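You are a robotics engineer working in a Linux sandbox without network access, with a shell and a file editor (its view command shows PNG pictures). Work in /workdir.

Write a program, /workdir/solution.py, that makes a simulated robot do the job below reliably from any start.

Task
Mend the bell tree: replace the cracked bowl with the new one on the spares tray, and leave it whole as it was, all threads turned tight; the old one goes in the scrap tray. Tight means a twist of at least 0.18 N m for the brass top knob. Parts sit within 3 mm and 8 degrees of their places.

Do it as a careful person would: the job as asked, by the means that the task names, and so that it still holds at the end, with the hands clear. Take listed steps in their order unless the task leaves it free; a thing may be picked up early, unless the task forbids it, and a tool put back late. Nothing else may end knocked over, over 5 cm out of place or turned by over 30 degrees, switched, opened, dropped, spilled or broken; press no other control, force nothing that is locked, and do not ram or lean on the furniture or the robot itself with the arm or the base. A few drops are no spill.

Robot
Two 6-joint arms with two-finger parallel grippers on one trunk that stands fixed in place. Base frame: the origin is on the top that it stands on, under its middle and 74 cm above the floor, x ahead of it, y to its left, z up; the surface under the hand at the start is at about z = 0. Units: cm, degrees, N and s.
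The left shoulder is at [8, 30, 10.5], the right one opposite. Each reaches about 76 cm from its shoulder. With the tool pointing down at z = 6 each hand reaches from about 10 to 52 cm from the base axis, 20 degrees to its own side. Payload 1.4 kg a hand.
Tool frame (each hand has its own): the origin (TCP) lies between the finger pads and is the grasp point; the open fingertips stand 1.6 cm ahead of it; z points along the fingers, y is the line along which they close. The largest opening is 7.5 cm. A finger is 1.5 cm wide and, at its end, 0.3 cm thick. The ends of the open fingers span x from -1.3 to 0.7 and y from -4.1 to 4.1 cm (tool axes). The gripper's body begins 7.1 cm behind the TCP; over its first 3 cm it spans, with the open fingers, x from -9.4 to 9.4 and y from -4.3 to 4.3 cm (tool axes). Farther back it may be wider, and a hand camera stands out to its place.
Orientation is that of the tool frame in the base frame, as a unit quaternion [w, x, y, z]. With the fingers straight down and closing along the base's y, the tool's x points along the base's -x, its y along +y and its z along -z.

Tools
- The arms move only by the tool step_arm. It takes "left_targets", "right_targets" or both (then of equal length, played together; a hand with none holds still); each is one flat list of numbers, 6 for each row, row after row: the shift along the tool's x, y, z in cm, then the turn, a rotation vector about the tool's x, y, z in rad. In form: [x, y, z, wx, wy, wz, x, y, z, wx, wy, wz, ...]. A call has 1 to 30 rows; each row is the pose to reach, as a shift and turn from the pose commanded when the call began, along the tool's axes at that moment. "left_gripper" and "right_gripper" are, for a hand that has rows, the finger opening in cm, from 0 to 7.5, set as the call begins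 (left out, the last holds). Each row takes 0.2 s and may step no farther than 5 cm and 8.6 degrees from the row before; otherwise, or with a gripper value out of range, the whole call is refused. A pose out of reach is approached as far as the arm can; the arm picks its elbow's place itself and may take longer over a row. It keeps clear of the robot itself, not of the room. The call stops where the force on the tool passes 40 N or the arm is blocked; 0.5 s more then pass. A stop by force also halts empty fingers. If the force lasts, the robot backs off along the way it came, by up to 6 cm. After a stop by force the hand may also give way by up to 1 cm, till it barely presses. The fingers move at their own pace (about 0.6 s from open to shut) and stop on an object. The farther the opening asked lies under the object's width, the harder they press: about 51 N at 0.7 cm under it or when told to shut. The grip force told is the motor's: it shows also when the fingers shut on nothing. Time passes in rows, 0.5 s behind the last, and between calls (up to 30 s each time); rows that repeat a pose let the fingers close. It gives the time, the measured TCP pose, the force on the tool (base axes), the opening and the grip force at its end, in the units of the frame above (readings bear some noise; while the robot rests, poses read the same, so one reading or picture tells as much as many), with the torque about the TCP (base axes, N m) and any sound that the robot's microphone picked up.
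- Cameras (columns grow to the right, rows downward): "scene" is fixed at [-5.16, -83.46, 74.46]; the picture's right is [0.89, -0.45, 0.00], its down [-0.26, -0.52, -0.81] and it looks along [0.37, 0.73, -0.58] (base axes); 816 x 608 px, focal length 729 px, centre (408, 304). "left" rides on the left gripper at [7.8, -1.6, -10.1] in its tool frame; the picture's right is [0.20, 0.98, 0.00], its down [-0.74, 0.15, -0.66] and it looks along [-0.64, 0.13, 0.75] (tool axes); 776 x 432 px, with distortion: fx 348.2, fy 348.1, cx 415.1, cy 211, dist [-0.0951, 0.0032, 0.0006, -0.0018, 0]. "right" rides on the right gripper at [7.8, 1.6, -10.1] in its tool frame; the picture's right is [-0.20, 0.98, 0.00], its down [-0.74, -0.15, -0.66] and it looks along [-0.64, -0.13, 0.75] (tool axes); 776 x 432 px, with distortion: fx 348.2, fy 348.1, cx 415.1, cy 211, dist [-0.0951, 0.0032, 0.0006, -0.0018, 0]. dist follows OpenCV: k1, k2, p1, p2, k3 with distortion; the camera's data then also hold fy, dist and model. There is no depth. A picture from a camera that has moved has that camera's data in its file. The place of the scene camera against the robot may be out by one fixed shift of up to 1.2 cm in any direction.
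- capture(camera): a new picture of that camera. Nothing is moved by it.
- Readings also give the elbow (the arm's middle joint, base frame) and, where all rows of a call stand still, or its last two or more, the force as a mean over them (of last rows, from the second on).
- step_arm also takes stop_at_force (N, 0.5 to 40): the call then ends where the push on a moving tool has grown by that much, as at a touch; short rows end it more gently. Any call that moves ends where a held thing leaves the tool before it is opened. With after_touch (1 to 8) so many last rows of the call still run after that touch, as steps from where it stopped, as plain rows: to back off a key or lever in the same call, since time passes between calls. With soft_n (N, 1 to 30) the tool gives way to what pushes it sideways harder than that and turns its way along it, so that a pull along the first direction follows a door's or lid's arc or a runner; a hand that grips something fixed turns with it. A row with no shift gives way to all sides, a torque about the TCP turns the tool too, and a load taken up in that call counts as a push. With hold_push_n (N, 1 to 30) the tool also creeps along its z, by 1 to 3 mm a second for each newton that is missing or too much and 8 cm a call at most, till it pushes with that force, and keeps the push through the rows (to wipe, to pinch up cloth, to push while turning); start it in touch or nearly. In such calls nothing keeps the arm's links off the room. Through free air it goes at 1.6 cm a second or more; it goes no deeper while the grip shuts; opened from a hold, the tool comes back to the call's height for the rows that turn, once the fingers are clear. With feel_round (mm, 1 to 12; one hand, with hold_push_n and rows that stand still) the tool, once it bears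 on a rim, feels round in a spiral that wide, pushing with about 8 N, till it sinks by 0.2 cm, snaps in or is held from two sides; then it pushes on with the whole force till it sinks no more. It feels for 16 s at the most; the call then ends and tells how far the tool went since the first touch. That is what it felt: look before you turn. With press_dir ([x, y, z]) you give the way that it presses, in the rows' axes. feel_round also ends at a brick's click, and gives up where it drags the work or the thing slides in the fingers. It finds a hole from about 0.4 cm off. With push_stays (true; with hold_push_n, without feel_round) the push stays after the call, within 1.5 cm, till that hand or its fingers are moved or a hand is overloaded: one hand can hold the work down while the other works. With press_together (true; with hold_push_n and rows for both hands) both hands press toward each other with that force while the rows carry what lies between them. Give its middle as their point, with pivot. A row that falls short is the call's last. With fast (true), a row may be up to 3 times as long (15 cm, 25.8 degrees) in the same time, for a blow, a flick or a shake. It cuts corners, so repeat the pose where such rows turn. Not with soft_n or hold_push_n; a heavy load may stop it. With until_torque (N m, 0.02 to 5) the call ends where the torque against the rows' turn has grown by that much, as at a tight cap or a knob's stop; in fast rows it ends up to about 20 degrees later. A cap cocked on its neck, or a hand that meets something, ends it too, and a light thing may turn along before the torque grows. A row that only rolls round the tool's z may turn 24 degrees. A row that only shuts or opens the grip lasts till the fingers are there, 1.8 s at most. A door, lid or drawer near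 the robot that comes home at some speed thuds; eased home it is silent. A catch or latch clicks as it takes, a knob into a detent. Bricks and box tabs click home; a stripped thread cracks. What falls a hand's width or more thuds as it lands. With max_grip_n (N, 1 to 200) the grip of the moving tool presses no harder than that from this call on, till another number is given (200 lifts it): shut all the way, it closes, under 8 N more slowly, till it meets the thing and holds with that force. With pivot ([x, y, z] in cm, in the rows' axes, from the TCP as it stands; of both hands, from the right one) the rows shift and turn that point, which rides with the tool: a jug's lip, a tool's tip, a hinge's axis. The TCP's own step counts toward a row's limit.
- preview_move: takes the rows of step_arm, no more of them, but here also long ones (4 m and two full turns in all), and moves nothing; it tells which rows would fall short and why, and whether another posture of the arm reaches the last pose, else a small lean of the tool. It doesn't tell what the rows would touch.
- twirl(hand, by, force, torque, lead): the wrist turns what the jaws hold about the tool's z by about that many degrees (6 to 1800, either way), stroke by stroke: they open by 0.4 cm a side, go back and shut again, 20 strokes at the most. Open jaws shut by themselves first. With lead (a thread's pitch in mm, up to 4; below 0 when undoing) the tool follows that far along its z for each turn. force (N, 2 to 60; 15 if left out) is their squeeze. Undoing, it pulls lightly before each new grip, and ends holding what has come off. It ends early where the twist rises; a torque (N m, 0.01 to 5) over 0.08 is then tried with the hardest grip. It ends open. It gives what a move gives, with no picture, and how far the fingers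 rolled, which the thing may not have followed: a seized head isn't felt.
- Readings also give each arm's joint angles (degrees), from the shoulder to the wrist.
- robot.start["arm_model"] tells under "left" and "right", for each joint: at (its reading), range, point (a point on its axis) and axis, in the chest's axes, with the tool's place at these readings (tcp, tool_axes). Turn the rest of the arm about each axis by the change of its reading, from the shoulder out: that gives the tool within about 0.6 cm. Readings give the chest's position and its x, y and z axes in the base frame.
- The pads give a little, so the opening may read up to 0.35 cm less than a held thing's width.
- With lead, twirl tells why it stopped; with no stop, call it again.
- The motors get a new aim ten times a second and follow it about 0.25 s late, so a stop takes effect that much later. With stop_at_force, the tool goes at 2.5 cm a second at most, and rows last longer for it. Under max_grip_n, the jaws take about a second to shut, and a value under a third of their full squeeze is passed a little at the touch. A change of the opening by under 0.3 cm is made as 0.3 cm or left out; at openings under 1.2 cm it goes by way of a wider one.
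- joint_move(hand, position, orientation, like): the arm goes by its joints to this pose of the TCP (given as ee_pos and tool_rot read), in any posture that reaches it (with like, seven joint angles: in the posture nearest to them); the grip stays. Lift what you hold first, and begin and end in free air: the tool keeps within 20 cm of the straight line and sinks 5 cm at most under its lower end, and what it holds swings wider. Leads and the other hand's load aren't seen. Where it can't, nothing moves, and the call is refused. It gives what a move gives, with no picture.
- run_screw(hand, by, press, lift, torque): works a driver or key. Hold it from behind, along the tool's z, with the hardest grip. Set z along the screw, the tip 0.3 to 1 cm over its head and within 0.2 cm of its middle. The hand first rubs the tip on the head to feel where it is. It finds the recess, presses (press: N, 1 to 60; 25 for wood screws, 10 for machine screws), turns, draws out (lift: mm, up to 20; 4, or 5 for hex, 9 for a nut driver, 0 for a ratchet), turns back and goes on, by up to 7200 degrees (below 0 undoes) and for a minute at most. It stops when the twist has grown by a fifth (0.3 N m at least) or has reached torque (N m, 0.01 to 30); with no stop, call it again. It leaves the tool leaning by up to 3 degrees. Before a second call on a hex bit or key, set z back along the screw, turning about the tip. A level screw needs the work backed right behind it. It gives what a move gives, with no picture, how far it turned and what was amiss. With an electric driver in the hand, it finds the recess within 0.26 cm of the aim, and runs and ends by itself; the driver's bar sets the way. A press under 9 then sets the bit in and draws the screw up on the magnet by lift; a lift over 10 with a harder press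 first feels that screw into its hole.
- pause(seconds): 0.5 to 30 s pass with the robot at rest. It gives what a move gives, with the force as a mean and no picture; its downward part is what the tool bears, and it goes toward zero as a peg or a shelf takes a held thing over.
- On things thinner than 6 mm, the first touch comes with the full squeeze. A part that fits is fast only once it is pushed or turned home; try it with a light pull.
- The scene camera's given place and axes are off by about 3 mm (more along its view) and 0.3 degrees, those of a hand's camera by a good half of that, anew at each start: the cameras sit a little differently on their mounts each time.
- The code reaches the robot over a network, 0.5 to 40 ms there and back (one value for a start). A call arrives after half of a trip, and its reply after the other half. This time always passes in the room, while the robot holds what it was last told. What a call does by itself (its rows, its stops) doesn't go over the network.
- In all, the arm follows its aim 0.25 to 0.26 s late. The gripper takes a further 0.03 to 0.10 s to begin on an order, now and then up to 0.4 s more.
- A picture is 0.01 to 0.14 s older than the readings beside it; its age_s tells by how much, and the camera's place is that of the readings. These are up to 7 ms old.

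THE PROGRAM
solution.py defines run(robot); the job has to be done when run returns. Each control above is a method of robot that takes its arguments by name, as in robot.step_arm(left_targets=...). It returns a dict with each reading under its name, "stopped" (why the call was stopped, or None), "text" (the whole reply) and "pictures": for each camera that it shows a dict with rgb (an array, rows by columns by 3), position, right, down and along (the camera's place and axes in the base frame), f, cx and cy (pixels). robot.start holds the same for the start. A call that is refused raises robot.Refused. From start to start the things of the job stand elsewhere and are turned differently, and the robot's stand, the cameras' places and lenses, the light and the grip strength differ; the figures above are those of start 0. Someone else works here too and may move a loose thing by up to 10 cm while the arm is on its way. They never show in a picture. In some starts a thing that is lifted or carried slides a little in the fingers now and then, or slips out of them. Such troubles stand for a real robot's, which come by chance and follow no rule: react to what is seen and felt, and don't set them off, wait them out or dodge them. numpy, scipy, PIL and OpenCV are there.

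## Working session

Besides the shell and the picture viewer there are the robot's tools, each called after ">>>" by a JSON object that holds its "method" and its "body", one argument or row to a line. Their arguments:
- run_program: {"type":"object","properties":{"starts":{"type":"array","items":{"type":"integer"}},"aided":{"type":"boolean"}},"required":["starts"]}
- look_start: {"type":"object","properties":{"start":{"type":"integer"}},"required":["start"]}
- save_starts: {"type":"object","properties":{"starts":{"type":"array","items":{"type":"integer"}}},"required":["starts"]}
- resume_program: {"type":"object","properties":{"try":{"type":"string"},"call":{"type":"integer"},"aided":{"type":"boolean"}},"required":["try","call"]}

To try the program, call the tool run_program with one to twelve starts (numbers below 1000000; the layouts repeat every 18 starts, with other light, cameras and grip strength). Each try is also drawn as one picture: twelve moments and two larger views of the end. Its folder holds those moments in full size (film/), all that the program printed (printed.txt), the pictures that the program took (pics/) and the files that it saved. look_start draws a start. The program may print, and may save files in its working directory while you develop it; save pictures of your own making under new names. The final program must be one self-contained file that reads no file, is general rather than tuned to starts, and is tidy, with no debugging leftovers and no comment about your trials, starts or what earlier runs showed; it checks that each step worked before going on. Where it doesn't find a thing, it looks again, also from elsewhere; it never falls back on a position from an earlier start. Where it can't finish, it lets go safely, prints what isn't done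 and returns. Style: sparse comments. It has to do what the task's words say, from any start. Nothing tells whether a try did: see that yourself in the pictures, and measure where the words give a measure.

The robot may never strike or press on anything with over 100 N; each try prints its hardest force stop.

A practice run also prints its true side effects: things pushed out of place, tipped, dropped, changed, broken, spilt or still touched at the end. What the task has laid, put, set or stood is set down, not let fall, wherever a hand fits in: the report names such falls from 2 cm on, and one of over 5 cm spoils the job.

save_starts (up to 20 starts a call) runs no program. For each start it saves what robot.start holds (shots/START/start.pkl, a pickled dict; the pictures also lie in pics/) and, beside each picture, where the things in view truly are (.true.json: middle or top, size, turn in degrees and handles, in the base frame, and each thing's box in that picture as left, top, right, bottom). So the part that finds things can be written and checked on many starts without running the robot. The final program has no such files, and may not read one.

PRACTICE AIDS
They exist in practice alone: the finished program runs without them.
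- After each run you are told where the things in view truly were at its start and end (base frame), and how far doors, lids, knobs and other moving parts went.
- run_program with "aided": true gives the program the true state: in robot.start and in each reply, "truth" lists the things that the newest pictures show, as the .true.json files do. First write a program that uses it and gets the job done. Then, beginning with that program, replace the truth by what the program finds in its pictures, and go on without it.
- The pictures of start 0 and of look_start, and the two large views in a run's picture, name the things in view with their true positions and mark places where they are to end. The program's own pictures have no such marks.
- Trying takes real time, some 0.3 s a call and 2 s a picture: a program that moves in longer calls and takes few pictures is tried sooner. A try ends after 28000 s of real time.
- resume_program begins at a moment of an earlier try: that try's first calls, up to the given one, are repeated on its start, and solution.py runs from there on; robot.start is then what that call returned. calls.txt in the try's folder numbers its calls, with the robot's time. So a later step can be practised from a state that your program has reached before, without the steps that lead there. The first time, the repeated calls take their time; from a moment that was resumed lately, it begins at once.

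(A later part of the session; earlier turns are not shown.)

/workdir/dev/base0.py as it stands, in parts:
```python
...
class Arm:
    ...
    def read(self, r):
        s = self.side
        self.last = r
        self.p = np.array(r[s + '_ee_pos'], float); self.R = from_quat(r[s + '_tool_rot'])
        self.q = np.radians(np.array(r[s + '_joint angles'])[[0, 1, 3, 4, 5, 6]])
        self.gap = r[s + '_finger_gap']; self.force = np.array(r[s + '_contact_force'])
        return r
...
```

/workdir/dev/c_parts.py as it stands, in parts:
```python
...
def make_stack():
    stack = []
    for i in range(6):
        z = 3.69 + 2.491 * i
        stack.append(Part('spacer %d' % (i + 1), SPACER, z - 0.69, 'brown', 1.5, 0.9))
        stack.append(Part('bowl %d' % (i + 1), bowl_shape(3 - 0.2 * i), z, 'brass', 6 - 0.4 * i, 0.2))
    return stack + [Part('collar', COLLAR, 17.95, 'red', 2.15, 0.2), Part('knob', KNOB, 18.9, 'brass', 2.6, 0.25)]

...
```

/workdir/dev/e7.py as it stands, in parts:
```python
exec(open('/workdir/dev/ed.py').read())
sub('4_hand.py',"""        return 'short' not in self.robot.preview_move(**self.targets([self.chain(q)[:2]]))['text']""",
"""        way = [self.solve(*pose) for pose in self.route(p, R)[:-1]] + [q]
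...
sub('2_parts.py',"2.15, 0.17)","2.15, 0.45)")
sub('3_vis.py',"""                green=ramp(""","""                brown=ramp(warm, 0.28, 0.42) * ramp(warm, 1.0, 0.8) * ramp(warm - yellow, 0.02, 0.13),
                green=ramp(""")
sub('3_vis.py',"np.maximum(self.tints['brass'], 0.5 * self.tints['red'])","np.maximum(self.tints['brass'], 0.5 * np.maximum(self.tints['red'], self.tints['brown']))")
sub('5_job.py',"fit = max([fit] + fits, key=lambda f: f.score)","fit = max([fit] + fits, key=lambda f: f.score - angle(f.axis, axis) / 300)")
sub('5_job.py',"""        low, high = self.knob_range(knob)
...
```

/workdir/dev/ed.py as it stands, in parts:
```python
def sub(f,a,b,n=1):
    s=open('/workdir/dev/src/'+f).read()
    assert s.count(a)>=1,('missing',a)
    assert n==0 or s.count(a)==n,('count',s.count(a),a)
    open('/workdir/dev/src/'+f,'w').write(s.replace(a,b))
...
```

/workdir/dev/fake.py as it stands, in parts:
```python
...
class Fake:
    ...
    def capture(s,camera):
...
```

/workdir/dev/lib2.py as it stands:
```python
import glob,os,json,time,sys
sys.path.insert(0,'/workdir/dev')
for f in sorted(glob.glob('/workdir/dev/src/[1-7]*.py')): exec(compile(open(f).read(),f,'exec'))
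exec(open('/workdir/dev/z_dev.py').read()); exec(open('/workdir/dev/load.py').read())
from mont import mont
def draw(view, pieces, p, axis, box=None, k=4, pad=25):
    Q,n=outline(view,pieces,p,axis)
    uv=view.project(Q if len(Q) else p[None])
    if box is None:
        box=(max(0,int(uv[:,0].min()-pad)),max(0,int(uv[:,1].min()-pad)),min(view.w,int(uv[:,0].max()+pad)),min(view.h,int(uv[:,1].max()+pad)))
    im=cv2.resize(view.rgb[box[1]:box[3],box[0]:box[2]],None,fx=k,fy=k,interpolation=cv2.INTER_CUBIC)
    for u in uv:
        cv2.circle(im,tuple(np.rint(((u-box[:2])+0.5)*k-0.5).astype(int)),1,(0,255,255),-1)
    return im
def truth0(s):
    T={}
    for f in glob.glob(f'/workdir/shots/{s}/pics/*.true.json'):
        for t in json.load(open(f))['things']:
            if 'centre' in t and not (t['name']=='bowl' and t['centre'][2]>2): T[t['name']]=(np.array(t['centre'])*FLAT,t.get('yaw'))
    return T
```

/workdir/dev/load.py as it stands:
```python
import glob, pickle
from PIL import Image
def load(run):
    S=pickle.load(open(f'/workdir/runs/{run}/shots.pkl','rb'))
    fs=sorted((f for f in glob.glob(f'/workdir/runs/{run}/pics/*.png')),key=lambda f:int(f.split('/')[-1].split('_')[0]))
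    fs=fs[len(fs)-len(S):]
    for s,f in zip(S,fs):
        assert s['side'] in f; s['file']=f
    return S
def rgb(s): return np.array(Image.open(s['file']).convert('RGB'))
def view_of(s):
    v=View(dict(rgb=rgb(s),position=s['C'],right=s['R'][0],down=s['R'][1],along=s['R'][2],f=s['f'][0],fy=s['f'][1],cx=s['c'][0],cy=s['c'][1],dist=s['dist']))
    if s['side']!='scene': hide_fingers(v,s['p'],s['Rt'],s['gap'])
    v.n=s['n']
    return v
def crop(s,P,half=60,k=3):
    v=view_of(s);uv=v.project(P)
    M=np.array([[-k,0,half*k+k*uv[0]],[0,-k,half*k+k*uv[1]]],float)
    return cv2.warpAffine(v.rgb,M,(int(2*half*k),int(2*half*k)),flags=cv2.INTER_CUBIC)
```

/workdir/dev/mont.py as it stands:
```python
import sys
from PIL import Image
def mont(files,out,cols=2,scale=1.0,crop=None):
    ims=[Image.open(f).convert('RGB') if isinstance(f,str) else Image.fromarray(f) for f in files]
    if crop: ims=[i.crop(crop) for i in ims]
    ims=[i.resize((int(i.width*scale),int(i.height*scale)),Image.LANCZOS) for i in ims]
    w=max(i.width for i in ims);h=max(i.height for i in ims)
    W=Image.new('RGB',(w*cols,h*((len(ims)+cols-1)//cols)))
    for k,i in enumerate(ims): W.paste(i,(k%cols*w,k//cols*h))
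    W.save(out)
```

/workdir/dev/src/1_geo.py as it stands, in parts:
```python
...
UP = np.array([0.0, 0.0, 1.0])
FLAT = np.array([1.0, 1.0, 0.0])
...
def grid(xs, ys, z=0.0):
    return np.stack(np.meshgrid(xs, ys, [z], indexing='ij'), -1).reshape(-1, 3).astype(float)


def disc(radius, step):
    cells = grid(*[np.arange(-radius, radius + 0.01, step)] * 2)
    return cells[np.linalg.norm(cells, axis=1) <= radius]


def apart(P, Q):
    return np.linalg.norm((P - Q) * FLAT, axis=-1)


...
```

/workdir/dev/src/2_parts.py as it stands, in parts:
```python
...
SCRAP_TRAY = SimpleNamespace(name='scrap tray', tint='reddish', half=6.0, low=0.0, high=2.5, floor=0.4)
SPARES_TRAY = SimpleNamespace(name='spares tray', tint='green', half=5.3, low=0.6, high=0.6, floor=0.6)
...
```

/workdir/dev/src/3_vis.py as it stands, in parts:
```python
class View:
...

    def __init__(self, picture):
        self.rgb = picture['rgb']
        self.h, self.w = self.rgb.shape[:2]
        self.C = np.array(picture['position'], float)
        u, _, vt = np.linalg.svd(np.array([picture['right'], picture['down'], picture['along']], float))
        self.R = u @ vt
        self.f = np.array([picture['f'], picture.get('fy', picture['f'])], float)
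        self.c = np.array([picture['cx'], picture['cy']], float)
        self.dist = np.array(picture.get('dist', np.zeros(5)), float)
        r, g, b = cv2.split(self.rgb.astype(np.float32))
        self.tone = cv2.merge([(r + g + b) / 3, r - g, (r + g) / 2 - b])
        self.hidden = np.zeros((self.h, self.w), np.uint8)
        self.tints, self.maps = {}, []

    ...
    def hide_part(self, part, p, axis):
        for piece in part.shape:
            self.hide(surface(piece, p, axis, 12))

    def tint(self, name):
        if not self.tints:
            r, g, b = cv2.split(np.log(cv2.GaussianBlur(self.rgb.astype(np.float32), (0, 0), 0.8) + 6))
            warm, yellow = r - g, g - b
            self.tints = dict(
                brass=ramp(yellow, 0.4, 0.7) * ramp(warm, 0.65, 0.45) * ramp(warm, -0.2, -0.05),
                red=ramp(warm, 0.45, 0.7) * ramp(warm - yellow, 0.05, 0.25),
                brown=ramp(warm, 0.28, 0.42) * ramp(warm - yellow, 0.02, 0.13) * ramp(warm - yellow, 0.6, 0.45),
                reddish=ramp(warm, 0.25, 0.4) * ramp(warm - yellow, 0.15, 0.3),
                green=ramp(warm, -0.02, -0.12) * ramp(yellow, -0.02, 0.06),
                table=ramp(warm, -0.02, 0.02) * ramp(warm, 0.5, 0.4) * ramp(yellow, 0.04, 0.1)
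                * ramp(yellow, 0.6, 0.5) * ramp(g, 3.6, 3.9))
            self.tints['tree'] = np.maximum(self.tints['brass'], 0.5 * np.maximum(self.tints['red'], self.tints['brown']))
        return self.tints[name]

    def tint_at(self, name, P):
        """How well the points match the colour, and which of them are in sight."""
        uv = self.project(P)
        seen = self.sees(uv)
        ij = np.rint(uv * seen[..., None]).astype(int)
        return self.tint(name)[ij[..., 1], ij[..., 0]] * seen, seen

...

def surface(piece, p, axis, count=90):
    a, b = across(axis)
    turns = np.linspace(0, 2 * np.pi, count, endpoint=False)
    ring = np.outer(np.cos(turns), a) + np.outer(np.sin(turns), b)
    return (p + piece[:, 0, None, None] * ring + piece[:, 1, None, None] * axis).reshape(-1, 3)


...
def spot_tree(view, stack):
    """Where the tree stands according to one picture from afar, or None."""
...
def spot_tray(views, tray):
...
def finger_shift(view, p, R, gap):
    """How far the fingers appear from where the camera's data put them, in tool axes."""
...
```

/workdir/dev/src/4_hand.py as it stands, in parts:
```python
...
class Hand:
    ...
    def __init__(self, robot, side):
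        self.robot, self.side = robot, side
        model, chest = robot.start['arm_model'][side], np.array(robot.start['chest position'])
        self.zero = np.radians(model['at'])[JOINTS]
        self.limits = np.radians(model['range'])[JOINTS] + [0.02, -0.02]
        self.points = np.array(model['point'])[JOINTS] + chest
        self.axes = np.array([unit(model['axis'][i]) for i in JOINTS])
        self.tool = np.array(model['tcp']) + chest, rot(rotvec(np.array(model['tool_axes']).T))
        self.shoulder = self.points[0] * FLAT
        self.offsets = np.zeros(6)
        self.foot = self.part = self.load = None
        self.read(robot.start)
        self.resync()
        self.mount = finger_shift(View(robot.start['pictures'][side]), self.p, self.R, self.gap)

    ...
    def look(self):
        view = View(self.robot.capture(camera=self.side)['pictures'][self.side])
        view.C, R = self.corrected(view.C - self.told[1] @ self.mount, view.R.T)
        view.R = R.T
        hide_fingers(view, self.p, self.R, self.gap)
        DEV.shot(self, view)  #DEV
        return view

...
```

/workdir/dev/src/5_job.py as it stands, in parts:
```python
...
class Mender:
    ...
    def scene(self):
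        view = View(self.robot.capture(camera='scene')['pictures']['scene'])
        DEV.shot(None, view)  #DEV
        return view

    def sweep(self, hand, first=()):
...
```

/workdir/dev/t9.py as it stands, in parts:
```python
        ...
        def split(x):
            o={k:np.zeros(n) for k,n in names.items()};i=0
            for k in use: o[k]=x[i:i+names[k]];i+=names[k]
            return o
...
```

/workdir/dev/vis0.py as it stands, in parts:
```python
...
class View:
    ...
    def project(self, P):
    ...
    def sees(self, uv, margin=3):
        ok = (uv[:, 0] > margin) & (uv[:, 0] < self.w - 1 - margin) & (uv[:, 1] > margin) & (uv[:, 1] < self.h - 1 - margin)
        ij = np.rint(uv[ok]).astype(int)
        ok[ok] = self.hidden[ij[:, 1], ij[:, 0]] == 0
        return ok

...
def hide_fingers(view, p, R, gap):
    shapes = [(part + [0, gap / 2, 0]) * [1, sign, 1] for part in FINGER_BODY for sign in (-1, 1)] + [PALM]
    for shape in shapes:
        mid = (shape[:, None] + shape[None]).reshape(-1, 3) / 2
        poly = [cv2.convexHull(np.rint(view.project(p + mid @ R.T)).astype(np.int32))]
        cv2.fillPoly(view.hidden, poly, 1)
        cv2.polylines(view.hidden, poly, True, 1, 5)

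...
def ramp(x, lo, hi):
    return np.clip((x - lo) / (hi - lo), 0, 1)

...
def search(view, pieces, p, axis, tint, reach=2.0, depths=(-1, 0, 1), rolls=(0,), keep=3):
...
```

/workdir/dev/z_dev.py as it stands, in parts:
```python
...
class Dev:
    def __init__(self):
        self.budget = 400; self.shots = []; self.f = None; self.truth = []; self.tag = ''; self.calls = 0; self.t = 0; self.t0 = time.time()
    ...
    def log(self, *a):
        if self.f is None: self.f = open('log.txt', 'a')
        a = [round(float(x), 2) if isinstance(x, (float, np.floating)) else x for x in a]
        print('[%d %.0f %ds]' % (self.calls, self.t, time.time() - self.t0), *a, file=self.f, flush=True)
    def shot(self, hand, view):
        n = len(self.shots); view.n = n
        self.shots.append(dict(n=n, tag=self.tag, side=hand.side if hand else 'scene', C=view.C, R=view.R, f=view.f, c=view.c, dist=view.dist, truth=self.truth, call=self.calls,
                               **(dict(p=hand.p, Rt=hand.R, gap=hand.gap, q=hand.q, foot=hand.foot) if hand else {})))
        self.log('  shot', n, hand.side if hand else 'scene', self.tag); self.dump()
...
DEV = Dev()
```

View /workdir/runs/020_start78/film.png

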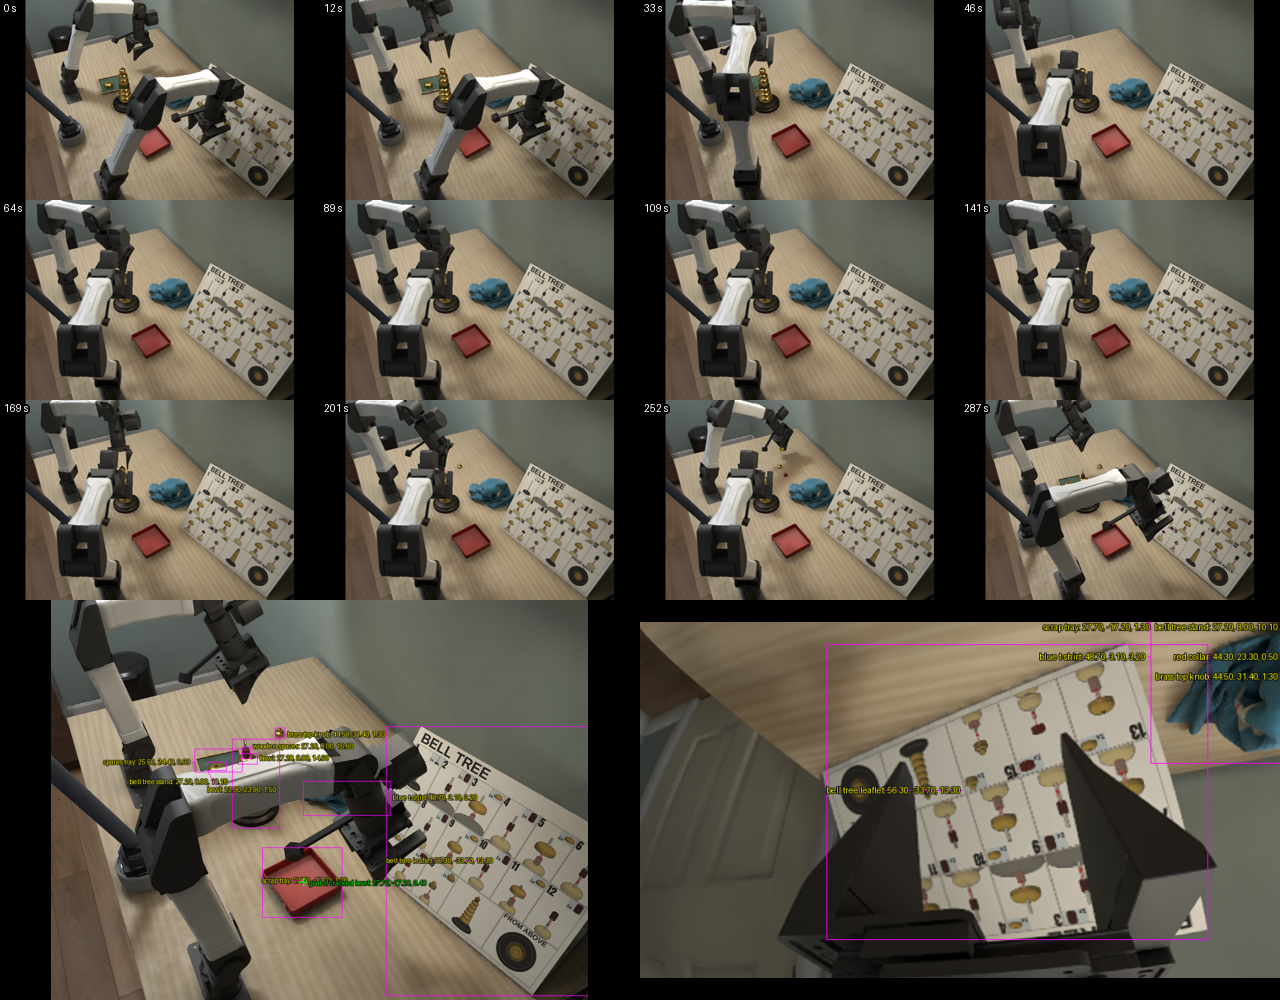

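```bash
cd /workdir/dev; cat > t28.py <<'E'
exec(open('/workdir/dev/lib2.py').read())
import re
parts={p.name:p for p in make_stack()}
for run in sorted(glob.glob('/workdir/runs/020_*')):
    S=pickle.load(open(run+'/shots.pkl','rb'))
    L=open(run+'/log.txt').read().split('\n')
    out=[]
    for i,l in enumerate(L):
        m=re.search(r'shot (\d+) left taking off (.*)',l)
        if m and 'fit held' in L[i+1]:
            s=S[int(m.group(1))]
            p=np.array(re.search(r'fit held \[(.*?)\]',L[i+1]).group(1).split(),float)
            v=View(dict(rgb=np.zeros((432,776,3),np.uint8),position=s['C'],right=s['R'][0],down=s['R'][1],along=s['R'][2],f=s['f'][0],fy=s['f'][1],cx=s['c'][0],cy=s['c'][1],dist=s['dist']))
            hide_fingers(v,s['p'],s['Rt'],s['gap']); v.hide_part(parts[m.group(2)],p,UP)
            c,seen=v.tint_at('table',p*FLAT+disc(3,.5))
            out.append('%s %.2f'%(m.group(2)[-6:],seen.mean()))
    print(run[-8:],out)
E
python3 t28.py; ls /workdir/runs/*/pics 2>/dev/null | head -50; ls /workdir/shots | head -30; ls /workdir/shots/0/pics
```

```text
_start69 ['e knob 1.00', 'collar 1.00', 'bowl 6 1.00', 'acer 6 1.00', 'bowl 5 1.00', 'acer 5 1.00']
_start70 ['e knob 1.00', 'collar 1.00', 'bowl 6 1.00', 'acer 6 0.96', 'bowl 5 1.00', 'acer 5 0.97']
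_start74 ['e knob 1.00', 'collar 1.00', 'bowl 6 1.00', 'acer 6 0.98', 'bowl 5 1.00', 'acer 5 0.98']
_start75 ['e knob 1.00', 'collar 1.00', 'bowl 6 1.00', 'acer 6 0.97', 'bowl 5 1.00', 'acer 5 0.99']
_start76 ['e knob 1.00', 'collar 1.00', 'bowl 6 1.00', 'acer 6 0.98', 'bowl 5 1.00', 'acer 5 0.99']
_start78 ['e knob 1.00', 'e knob 1.00', 'e knob 1.00', 'collar 0.93', 'collar 0.94', 'collar 0.97', 'collar 0.94', 'bowl 6 1.00', 'bowl 6 1.00', 'bowl 6 1.00', 'bowl 6 1.00', 'bowl 6 1.00', 'bowl 6 1.00', 'bowl 6 1.00', 'bowl 6 1.00', 'bowl 6 1.00', 'bowl 6 1.00']
_start79 ['e knob 1.00', 'collar 1.00', 'bowl 6 1.00', 'acer 6 1.00', 'bowl 5 1.00', 'acer 5 0.99']
_start80 ['e knob 1.00', 'collar 1.00', 'bowl 6 1.00', 'acer 6 0.99', 'bowl 5 1.00', 'acer 5 0.98']
_start82 ['e knob 1.00', 'collar 1.00', 'bowl 6 1.00', 'acer 6 0.97', 'bowl 5 1.00', 'acer 5 0.99']
_start83 ['e knob 1.00', 'collar 1.00', 'bowl 6 1.00', 'acer 6 1.00', 'bowl 5 1.00', 'acer 5 1.00']
_start84 ['e knob 1.00', 'collar 1.00', 'bowl 6 1.00', 'acer 6 1.00', 'bowl 5 1.00', 'acer 5 0.99']
_start85 ['e knob 1.00', 'collar 1.00', 'bowl 6 1.00', 'acer 6 0.96', 'bowl 5 1.00', 'acer 5 0.98']
0
1
10
11
12
13
14
15
16
17
18
19
2
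3
4
5
6
7
8
9
000_left.json
000_left.png
000_left.true.json
000_right.json
000_right.png
000_right.true.json
000_scene.json
000_scene.png
000_scene.true.json
```

>>> {"method": "save_starts", "body": {
  "starts": [78]
}}

```text
shots/78: start.pkl, pics/000_scene.true.json, pics/000_right.true.json, pics/000_left.true.json
```

```bash
cd /workdir/dev; cat > t29.py <<'E'
exec(open('/workdir/dev/lib2.py').read())
ims=[]
for s in [78,0]:
    st=pickle.load(open(f'/workdir/shots/{s}/start.pkl','rb'))
    v=View(st['pictures']['left'])
    r,g,b=cv2.split(np.log(cv2.GaussianBlur(v.rgb.astype(np.float32),(0,0),.8)+6))
    t=v.tint('table')
    ims+=[v.rgb,np.uint8(np.dstack([t]*3)*255)]
    for y in range(20,330,50):
        print(s,[ '%.2f/%.2f/%.2f'%((r-g)[y,x],(g-b)[y,x],g[y,x]) for x in range(60,776,110)])
mont([cv2.resize(i,(640,356)) for i in ims],'/workdir/pics/z.png',2)
E
python3 t29.py
```

```text
78 ['0.03/0.16/4.27', '0.04/0.19/4.74', '0.02/0.17/4.95', '0.01/0.15/5.00', '0.01/0.14/5.04', '-0.01/0.11/5.08', '0.00/0.13/5.06']
78 ['-0.57/-0.16/4.36', '0.03/0.17/4.79', '0.01/0.17/4.92', '0.01/0.16/4.88', '0.00/0.14/4.99', '0.01/0.15/5.00', '0.01/0.13/5.03']
78 ['-0.40/-0.13/4.07', '0.04/0.22/4.23', '0.03/0.17/4.69', '0.03/0.18/4.53', '-0.00/0.15/4.95', '0.01/0.15/4.97', '0.01/0.16/4.97']
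78 ['-0.61/-0.18/4.39', '0.05/0.20/4.18', '-0.08/0.04/3.61', '0.02/0.16/4.68', '0.00/0.15/4.93', '0.01/0.17/4.93', '0.01/0.16/4.95']
78 ['-0.62/-0.20/3.96', '0.07/0.22/4.51', '-0.04/0.04/3.99', '0.01/0.16/4.80', '-0.00/0.14/4.96', '0.01/0.16/4.92', '-0.00/0.13/4.97']
78 ['0.03/0.18/4.75', '-0.06/0.02/3.58', '-0.02/0.13/3.78', '0.01/0.16/4.93', '-0.01/0.22/3.69', '0.02/0.17/4.91', '0.00/0.14/4.96']
78 ['-0.11/0.06/4.30', '-0.07/0.02/3.61', '-0.02/0.16/3.77', '0.02/0.17/4.83', '-0.04/0.16/3.36', '-0.07/-0.02/3.79', '-0.17/-0.00/4.57']
0 ['0.17/0.25/4.59', '0.16/0.25/4.81', '0.14/0.21/5.07', '0.16/0.23/4.99', '0.14/0.20/5.10', '0.13/0.19/5.14', '0.15/0.22/5.11']
0 ['-0.43/-0.12/4.49', '0.16/0.25/4.72', '0.15/0.24/5.00', '0.14/0.22/5.01', '0.14/0.20/5.11', '0.15/0.21/5.10', '0.14/0.20/5.16']
0 ['-0.26/-0.07/4.50', '-0.41/-0.10/4.44', '0.18/0.26/4.72', '0.17/0.27/4.75', '0.14/0.23/5.02', '0.16/0.24/5.02', '0.16/0.23/5.09']
0 ['-0.43/-0.11/4.61', '-0.50/-0.09/3.64', '0.14/0.23/3.97', '0.16/0.26/4.65', '0.16/0.26/4.97', '0.15/0.25/5.03', '0.15/0.25/5.09']
0 ['-0.46/-0.11/4.28', '0.17/0.26/4.44', '0.12/0.15/4.02', '0.17/0.26/4.75', '0.13/0.21/3.51', '0.16/0.26/5.01', '0.14/0.22/5.12']
0 ['0.06/0.14/4.79', '0.09/0.13/3.68', '0.14/0.21/3.87', '0.15/0.25/5.00', '0.16/0.21/3.48', '0.14/0.23/5.06', '0.16/0.26/5.08']
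0 ['0.00/0.12/4.30', '0.08/0.06/4.17', '0.16/0.23/3.81', '0.17/0.28/4.87', '0.15/0.24/3.39', '0.09/0.08/3.98', '-0.00/0.10/4.73']
```

View /workdir/pics/z.png

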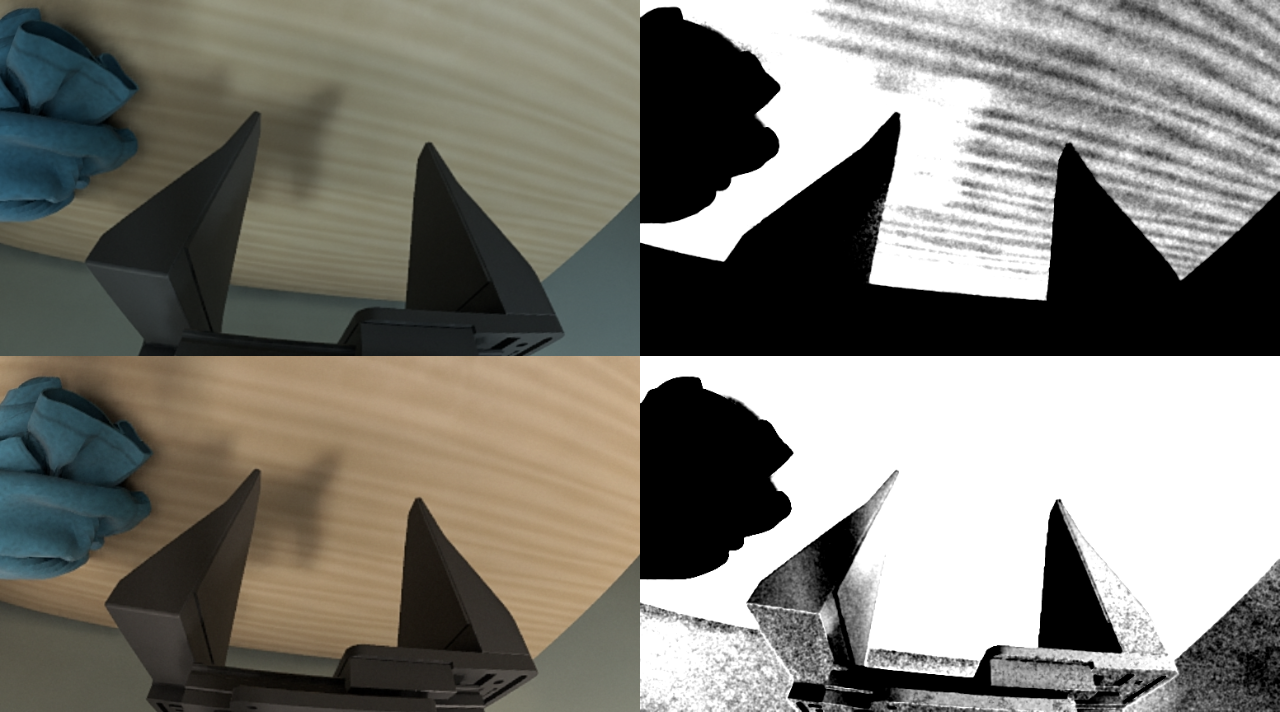

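>>> {"method": "save_starts", "body": {
  "starts": [20,21,22,23,24,25,26,27,28,29,30,31,32,33,34,35,36,37,38,39]
}}

```text
shots/20: start.pkl, pics/000_scene.true.json, pics/000_right.true.json, pics/000_left.true.json
shots/21: start.pkl, pics/000_scene.true.json, pics/000_right.true.json, pics/000_left.true.json
shots/22: start.pkl, pics/000_scene.true.json, pics/000_right.true.json, pics/000_left.true.json
shots/23: start.pkl, pics/000_scene.true.json, pics/000_right.true.json, pics/000_left.true.json
shots/24: start.pkl, pics/000_scene.true.json, pics/000_right.true.json, pics/000_left.true.json
shots/25: start.pkl, pics/000_scene.true.json, pics/000_right.true.json, pics/000_left.true.json
shots/26: start.pkl, pics/000_scene.true.json, pics/000_right.true.json, pics/000_left.true.json
shots/27: start.pkl, pics/000_scene.true.json, pics/000_right.true.json, pics/000_left.true.json
shots/28: start.pkl, pics/000_scene.true.json, pics/000_right.true.json, pics/000_left.true.json
shots/29: start.pkl, pics/000_scene.true.json, pics/000_right.true.json, pics/000_left.true.json
shots/30: start.pkl, pics/000_scene.true.json, pics/000_right.true.json, pics/000_left.true.json
shots/31: start.pkl, pics/000_scene.true.json, pics/000_right.true.json, pics/000_left.true.json
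shots/32: start.pkl, pics/000_scene.true.json, pics/000_right.true.json, pics/000_left.true.json
shots/33: start.pkl, pics/000_scene.true.json, pics/000_right.true.json, pics/000_left.true.json
shots/34: start.pkl, pics/000_scene.true.json, pics/000_right.true.json, pics/000_left.true.json
shots/35: start.pkl, pics/000_scene.true.json, pics/000_right.true.json, pics/000_left.true.json
shots/36: start.pkl, pics/000_scene.true.json, pics/000_right.true.json, pics/000_left.true.json
shots/37: start.pkl, pics/000_scene.true.json, pics/000_right.true.json, pics/000_left.true.json
shots/38: start.pkl, pics/000_scene.true.json, pics/000_right.true.json, pics/000_left.true.json
shots/39: start.pkl, pics/000_scene.true.json, pics/000_right.true.json, pics/000_left.true.json
```

>>> {"method": "save_starts", "body": {
  "starts": [40,41,42,43,44,45,46,47,48,49,50,51,52,53,54,55,56,57,58,59]
}}

```text
shots/40: start.pkl, pics/000_scene.true.json, pics/000_right.true.json, pics/000_left.true.json
shots/41: start.pkl, pics/000_scene.true.json, pics/000_right.true.json, pics/000_left.true.json
shots/42: start.pkl, pics/000_scene.true.json, pics/000_right.true.json, pics/000_left.true.json
shots/43: start.pkl, pics/000_scene.true.json, pics/000_right.true.json, pics/000_left.true.json
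shots/44: start.pkl, pics/000_scene.true.json, pics/000_right.true.json, pics/000_left.true.json
shots/45: start.pkl, pics/000_scene.true.json, pics/000_right.true.json, pics/000_left.true.json
shots/46: start.pkl, pics/000_scene.true.json, pics/000_right.true.json, pics/000_left.true.json
shots/47: start.pkl, pics/000_scene.true.json, pics/000_right.true.json, pics/000_left.true.json
shots/48: start.pkl, pics/000_scene.true.json, pics/000_right.true.json, pics/000_left.true.json
shots/49: start.pkl, pics/000_scene.true.json, pics/000_right.true.json, pics/000_left.true.json
shots/50: start.pkl, pics/000_scene.true.json, pics/000_right.true.json, pics/000_left.true.json
shots/51: start.pkl, pics/000_scene.true.json, pics/000_right.true.json, pics/000_left.true.json
shots/52: start.pkl, pics/000_scene.true.json, pics/000_right.true.json, pics/000_left.true.json
shots/53: start.pkl, pics/000_scene.true.json, pics/000_right.true.json, pics/000_left.true.json
shots/54: start.pkl, pics/000_scene.true.json, pics/000_right.true.json, pics/000_left.true.json
shots/55: start.pkl, pics/000_scene.true.json, pics/000_right.true.json, pics/000_left.true.json
shots/56: start.pkl, pics/000_scene.true.json, pics/000_right.true.json, pics/000_left.true.json
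shots/57: start.pkl, pics/000_scene.true.json, pics/000_right.true.json, pics/000_left.true.json
shots/58: start.pkl, pics/000_scene.true.json, pics/000_right.true.json, pics/000_left.true.json
shots/59: start.pkl, pics/000_scene.true.json, pics/000_right.true.json, pics/000_left.true.json
```

>>> {"method": "save_starts", "body": {
  "starts": [60,61,62,63,64,65,66,67,68,69,70,71,72,73,74,75,76,77,79,80]
}}

```text
shots/60: start.pkl, pics/000_scene.true.json, pics/000_right.true.json, pics/000_left.true.json
shots/61: start.pkl, pics/000_scene.true.json, pics/000_right.true.json, pics/000_left.true.json
shots/62: start.pkl, pics/000_scene.true.json, pics/000_right.true.json, pics/000_left.true.json
shots/63: start.pkl, pics/000_scene.true.json, pics/000_right.true.json, pics/000_left.true.json
shots/64: start.pkl, pics/000_scene.true.json, pics/000_right.true.json, pics/000_left.true.json
shots/65: start.pkl, pics/000_scene.true.json, pics/000_right.true.json, pics/000_left.true.json
shots/66: start.pkl, pics/000_scene.true.json, pics/000_right.true.json, pics/000_left.true.json
shots/67: start.pkl, pics/000_scene.true.json, pics/000_right.true.json, pics/000_left.true.json
shots/68: start.pkl, pics/000_scene.true.json, pics/000_right.true.json, pics/000_left.true.json
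shots/69: start.pkl, pics/000_scene.true.json, pics/000_right.true.json, pics/000_left.true.json
shots/70: start.pkl, pics/000_scene.true.json, pics/000_right.true.json, pics/000_left.true.json
shots/71: start.pkl, pics/000_scene.true.json, pics/000_right.true.json, pics/000_left.true.json
shots/72: start.pkl, pics/000_scene.true.json, pics/000_right.true.json, pics/000_left.true.json
shots/73: start.pkl, pics/000_scene.true.json, pics/000_right.true.json, pics/000_left.true.json
shots/74: start.pkl, pics/000_scene.true.json, pics/000_right.true.json, pics/000_left.true.json
shots/75: start.pkl, pics/000_scene.true.json, pics/000_right.true.json, pics/000_left.true.json
shots/76: start.pkl, pics/000_scene.true.json, pics/000_right.true.json, pics/000_left.true.json
shots/77: start.pkl, pics/000_scene.true.json, pics/000_right.true.json, pics/000_left.true.json
shots/79: start.pkl, pics/000_scene.true.json, pics/000_right.true.json, pics/000_left.true.json
shots/80: start.pkl, pics/000_scene.true.json, pics/000_right.true.json, pics/000_left.true.json
```

```bash
cd /workdir/dev; cat > t30.py <<'E'
exec(open('/workdir/dev/lib2.py').read())
for cam in ('left','right','scene'):
    ims=[]
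    for s in range(18):
        st=pickle.load(open(f'/workdir/shots/{s+54}/start.pkl','rb'))
        ims.append(cv2.resize(st['pictures'][cam]['rgb'],(310,173 if cam!='scene' else 231)))
    mont(ims,f'/workdir/pics/z_{cam}.png',4)
E
python3 t30.py
```

```text
(no output)
```

View /workdir/pics/z_right.png

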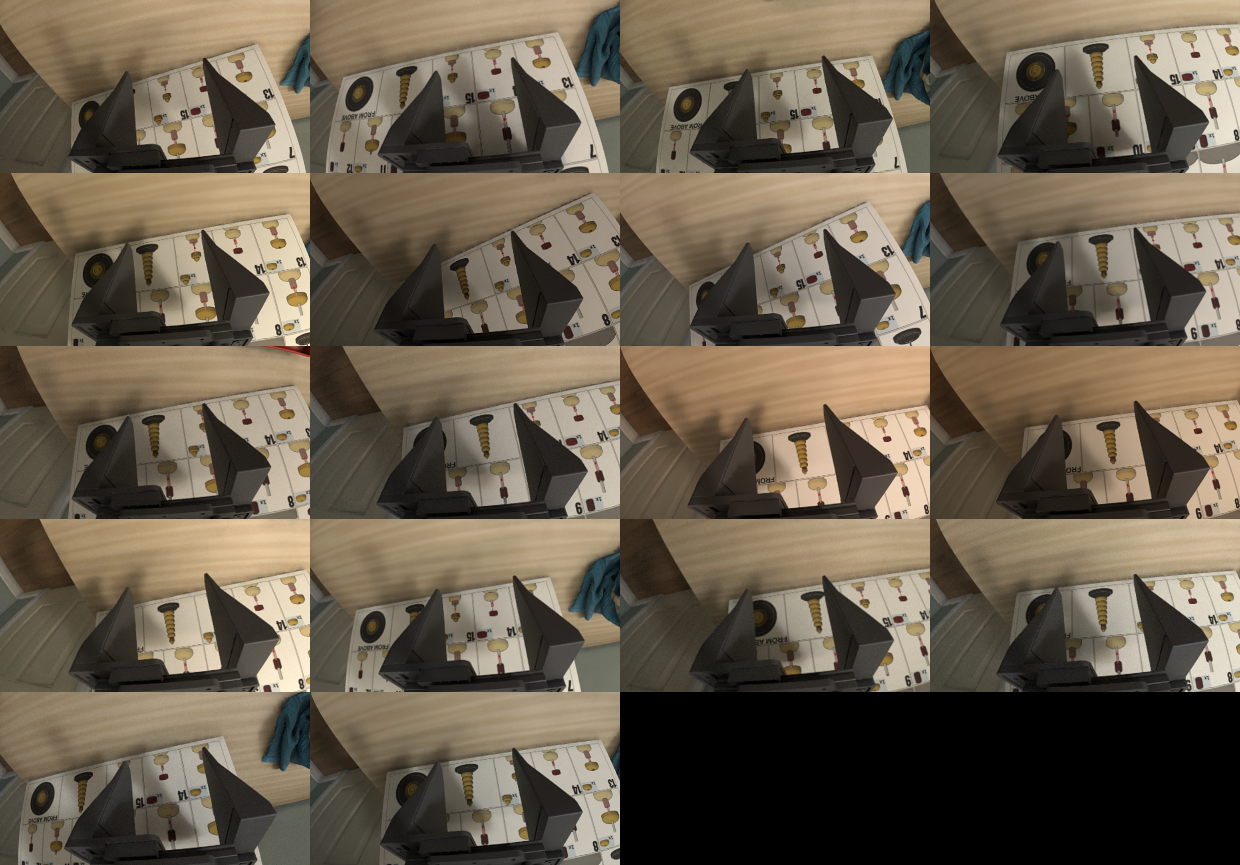

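View /workdir/pics/z_left.png

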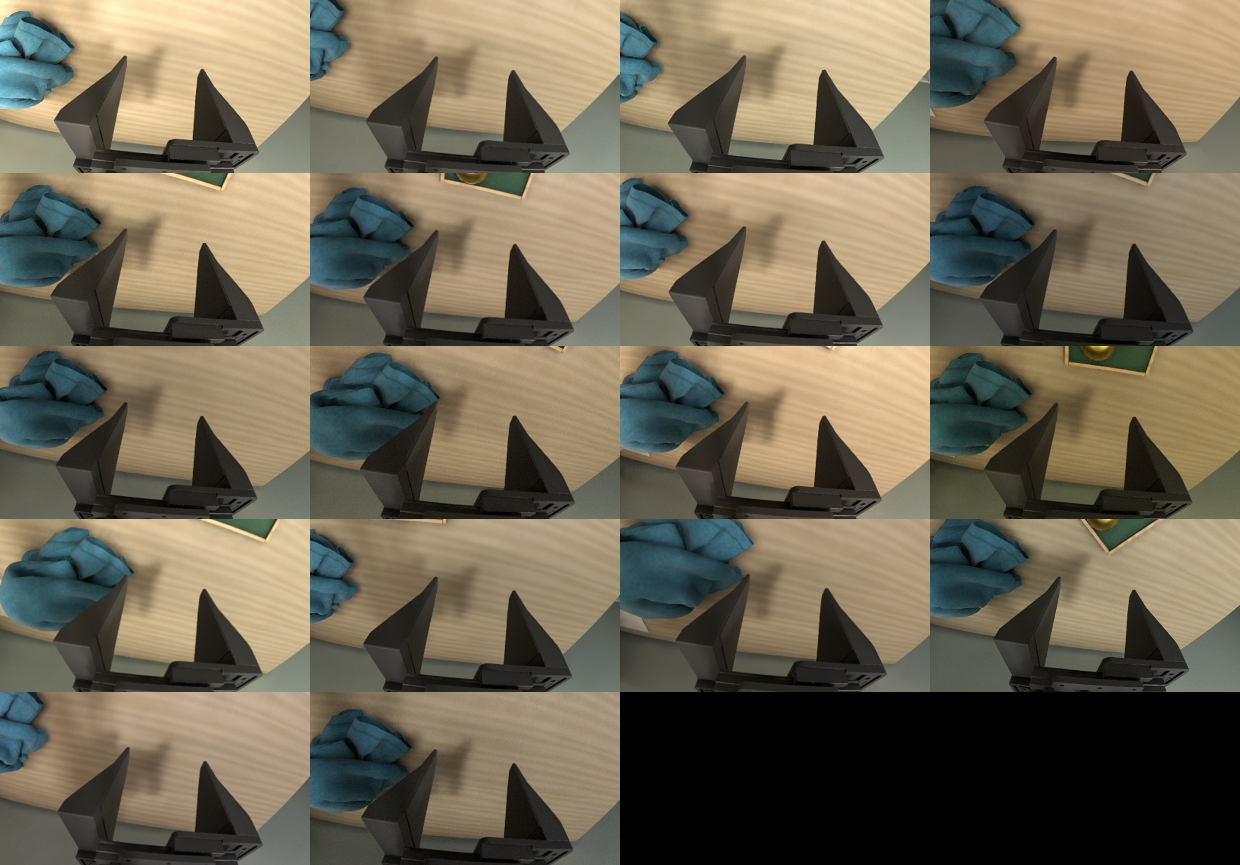

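```bash
cd /workdir/dev; cat > t31.py <<'E'
exec(open('/workdir/dev/lib2.py').read())
A={c:[] for c in ('left','right','scene')}
for s in range(81):
    st=pickle.load(open(f'/workdir/shots/{s}/start.pkl','rb'))
    for cam in A:
        v=View(st['pictures'][cam])
        uv=v.project(grid(np.arange(5,39,.5),np.arange(-55,56,.5)))
        u,w=np.rint(uv[v.sees(uv)]).astype(int).T
        r,g,b=np.log(v.rgb[w,u]+6.).T
        m=np.median(np.c_[r-g,g-b,g],0)
        share=((abs(r-g-m[0])<.04)&(abs(g-b-m[1])<.06)).mean()
        A[cam].append(np.r_[m,share,len(u)])
for c,a in A.items():
    a=np.array(a); print(c); print(np.percentile(a,[0,5,25,50,75,95,100],0)); print('ext',a[:,0].argmin(),a[:,0].argmax(),a[:,1].argmin(),a[:,1].argmax(),a[:,2].argmin(),a[:,2].argmax())
E
python3 t31.py
```

```text
left
[[  0.01   0.12   4.93   0.45 788.  ]
 [  0.08   0.14   4.97   0.83 809.  ]
 [  0.1    0.18   5.07   0.9  838.  ]
 [  0.12   0.2    5.16   0.95 872.  ]
 [  0.14   0.22   5.23   0.98 893.  ]
 [  0.16   0.26   5.35   1.   909.  ]
 [  0.28   0.38   5.5    1.   916.  ]]
ext 78 75 50 65 53 11
right
[[   0.07    0.17    4.58    0.59  857.  ]
 [   0.09    0.19    4.68    0.66  913.  ]
 [   0.12    0.23    4.76    0.87  939.  ]
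 [   0.14    0.24    4.85    0.97  948.  ]
 [   0.16    0.27    4.97    0.99  959.  ]
 [   0.2     0.3     5.06    1.   1000.  ]
 [   0.23    0.33    5.26    1.   1021.  ]]
ext 29 65 39 65 4 73
scene
[[    0.01     0.12     4.71     0.09 11257.  ]
 [    0.08     0.14     4.82     0.52 12247.  ]
 [    0.11     0.19     4.9      0.58 13150.  ]
 [    0.13     0.21     5.       0.62 14106.  ]
 [    0.15     0.23     5.05     0.64 14584.  ]
 [    0.2      0.27     5.18     0.67 15096.  ]
 [    0.21     0.3      5.46     0.7  15096.  ]]
ext 76 15 76 15 48 76
```

```bash
cd /workdir/dev; cat > t30.py <<'E'
exec(open('/workdir/dev/lib2.py').read())
ims=[]
for s,cam in [(11,'left'),(54,'left'),(75,'left'),(65,'left'),(76,'scene'),(4,'right')]:
    st=pickle.load(open(f'/workdir/shots/{s}/start.pkl','rb'))
    v=View(st['pictures'][cam])
    ims+=[cv2.resize(i,(420,240)) for i in (v.rgb,np.uint8(np.dstack([v.tint('table')]*3)*255),np.uint8(np.dstack([v.tint('brown'),v.tint('brass'),v.tint('reddish')])*255))]
mont(ims,f'/workdir/pics/z.png',3)
E
python3 t30.py
```

```text
(no output)
```

View /workdir/pics/z.png

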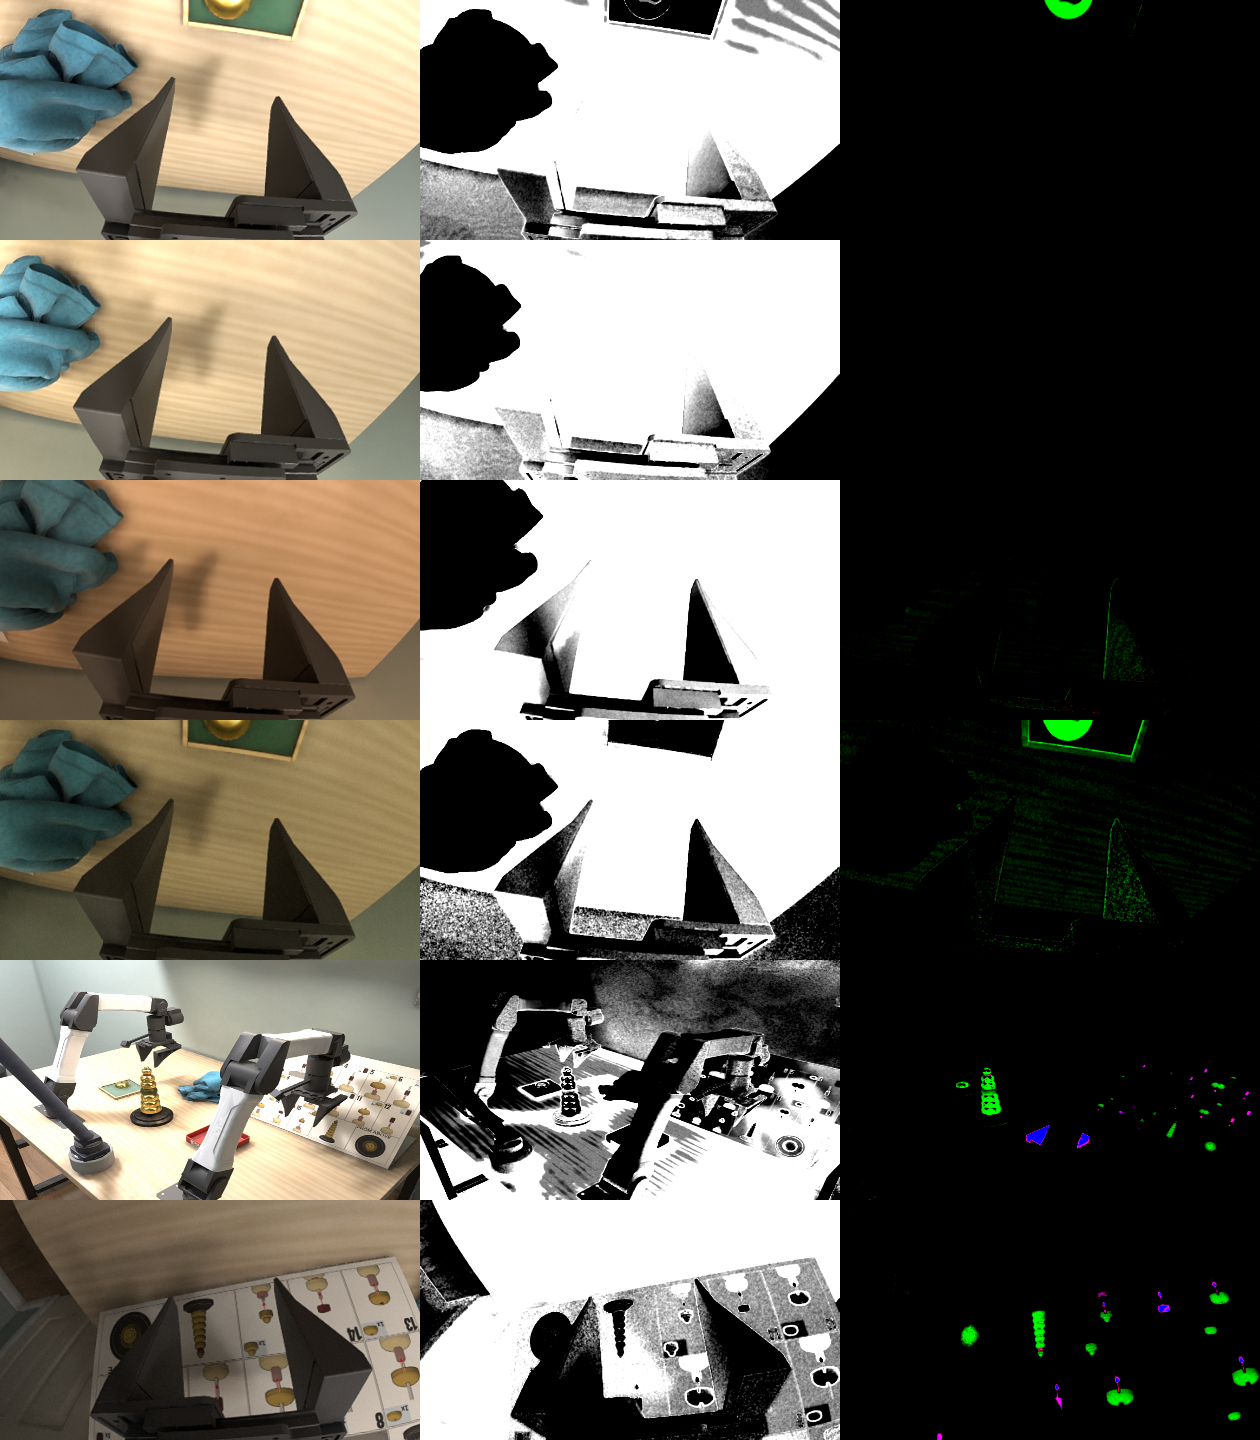

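```bash
cd /workdir/dev; cp -r src src_bak_020; cat > p9.py <<'E'
exec(open('/workdir/dev/ed.py').read())
sub('3_vis.py','''    def __init__(self, picture):
        self.rgb = picture['rgb']
''','''    def __init__(self, picture, cast=0.0):
        self.rgb, self.cast = picture['rgb'], cast
''')
sub('3_vis.py','''            r, g, b = cv2.split(np.log(cv2.GaussianBlur(self.rgb.astype(np.float32), (0, 0), 0.8) + 6))
            warm, yellow = r - g, g - b
''','''            smooth = cv2.GaussianBlur(self.rgb.astype(np.float32), (0, 0), 0.8)
            r, g, b = cv2.split(np.log(smooth + 6) - np.float32(self.cast))
            warm, yellow, glare = r - g, g - b, (smooth.max(2) > 247) & (smooth.min(2) > 170)
''')
sub('3_vis.py','''                table=ramp(warm, -0.02, 0.02) * ramp(warm, 0.5, 0.4) * ramp(yellow, 0.04, 0.1)
                * ramp(yellow, 0.6, 0.5) * ramp(g, 3.6, 3.9))
''','''                table=np.maximum(glare, ramp(warm, -0.02, 0.02) * ramp(warm, 0.5, 0.4) * ramp(yellow, 0.04, 0.1)
                                 * ramp(yellow, 0.6, 0.5) * ramp(g, 3.5, 3.8)))
''')
sub('3_vis.py','''def surface(piece''','''def colour_cast(picture):
    """The camera's error in the logs of red, green and blue, judged by the wood of the table near the robot."""
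    view = View(picture)
    uv = view.project(grid(np.arange(5, 39, 0.5), np.arange(-55, 56, 0.5)))
    u, v = np.rint(uv[view.sees(uv)]).astype(int).T
    rgb = view.rgb[v, u] + 6.0
    wood = np.log(rgb[(rgb.max(1) < 255) & (rgb.min(1) > 60) & (rgb[:, 0] > 1.08 * rgb[:, 2])])
    return np.median(wood - wood[:, 1:2], 0) - [0.13, 0, -0.22] if len(wood) > 50 else 0.0


def surface(piece''')
sub('4_hand.py','''        self.mount = finger_shift(''','''        self.cast = colour_cast(robot.start['pictures'][side])
        self.mount = finger_shift(''')
sub('4_hand.py',"View(self.robot.capture(camera=self.side)['pictures'][self.side])","View(self.robot.capture(camera=self.side)['pictures'][self.side], self.cast)")
sub('5_job.py','''        view = View(self.robot.capture(camera='scene')['pictures']['scene'])
        DEV.shot(None, view)  #DEV
        return view
''','''        view = View(self.robot.capture(camera='scene')['pictures']['scene'], colour_cast(self.robot.start['pictures']['scene']))  #DEV
        DEV.shot(None, view)  #DEV
        return view  #DEV
        #FINAL return View(self.robot.capture(camera='scene')['pictures']['scene'], colour_cast(self.robot.start['pictures']['scene']))
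''')
E
python3 p9.py
sed -i "s/dist=view.dist, truth/dist=view.dist, cast=view.cast, truth/" z_dev.py
sed -i "s/dist=s\['dist'\]))/dist=s['dist']),s.get('cast',0.0))/" load.py
cat > t31.py <<'E'
exec(open('/workdir/dev/lib2.py').read())
A={c:[] for c in ('left','right','scene')}
bad=0
for s in range(81):
    st=pickle.load(open(f'/workdir/shots/{s}/start.pkl','rb'))
    for cam in A: A[cam].append(colour_cast(st['pictures'][cam])+np.zeros(3))
    T=truth0(s); out=[]
    for cast in (0.0,A['scene'][-1]):
        v=View(st['pictures']['scene'],cast)
        t=spot_tree(v,make_stack()); a=spot_tray([v],SPARES_TRAY); b=spot_tray([v],SCRAP_TRAY)
        out.append([None if x is None else round(float(apart(x,T[n][0])),1) if n in T else '?' for x,n in ((t,'bell tree stand'),(a and a.p,'spares tray'),(b and b.p,'scrap tray'))])
    if any((x is None)!=(y is None) or (isinstance(x,float) and abs(x-y)>1) for x,y in zip(*out)): print(s,out,A['scene'][-1])
for c,a in A.items():
    a=np.array(a); print(c); print(np.percentile(a,[0,5,50,95,100],0).T)
print(A['scene'][76],A['left'][11],A['left'][78])
E
time python3 t31.py
```

```text
9 [[1.0, None, None], [1.0, 0.9, None]] [0.01 0.   0.02]
63 [[0.6, None, None], [0.6, 0.4, None]] [ 0.05  0.   -0.01]
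70 [[0.8, None, 2.0], [0.8, 2.3, 1.7]] [0.02 0.   0.02]
77 [[1.1, 0.3, 1.3], [1.1, None, 1.3]] [-0.02  0.    0.01]
left
[[-0.12 -0.05 -0.01  0.03  0.15]
 [ 0.    0.    0.    0.    0.  ]
 [-0.16 -0.04  0.02  0.08  0.1 ]]
right
[[-0.06 -0.04  0.01  0.07  0.1 ]
 [ 0.    0.    0.    0.    0.  ]
 [-0.11 -0.08 -0.02  0.04  0.05]]
scene
[[-0.07 -0.05  0.    0.07  0.08]
 [ 0.    0.    0.    0.    0.  ]
 [-0.08 -0.06  0.01  0.06  0.09]]
[0.01 0.   0.02] [0.01 0.   0.01] [-0.12  0.    0.08]
real	1m39.989s
user	1m37.803s
sys	0m1.277s
```

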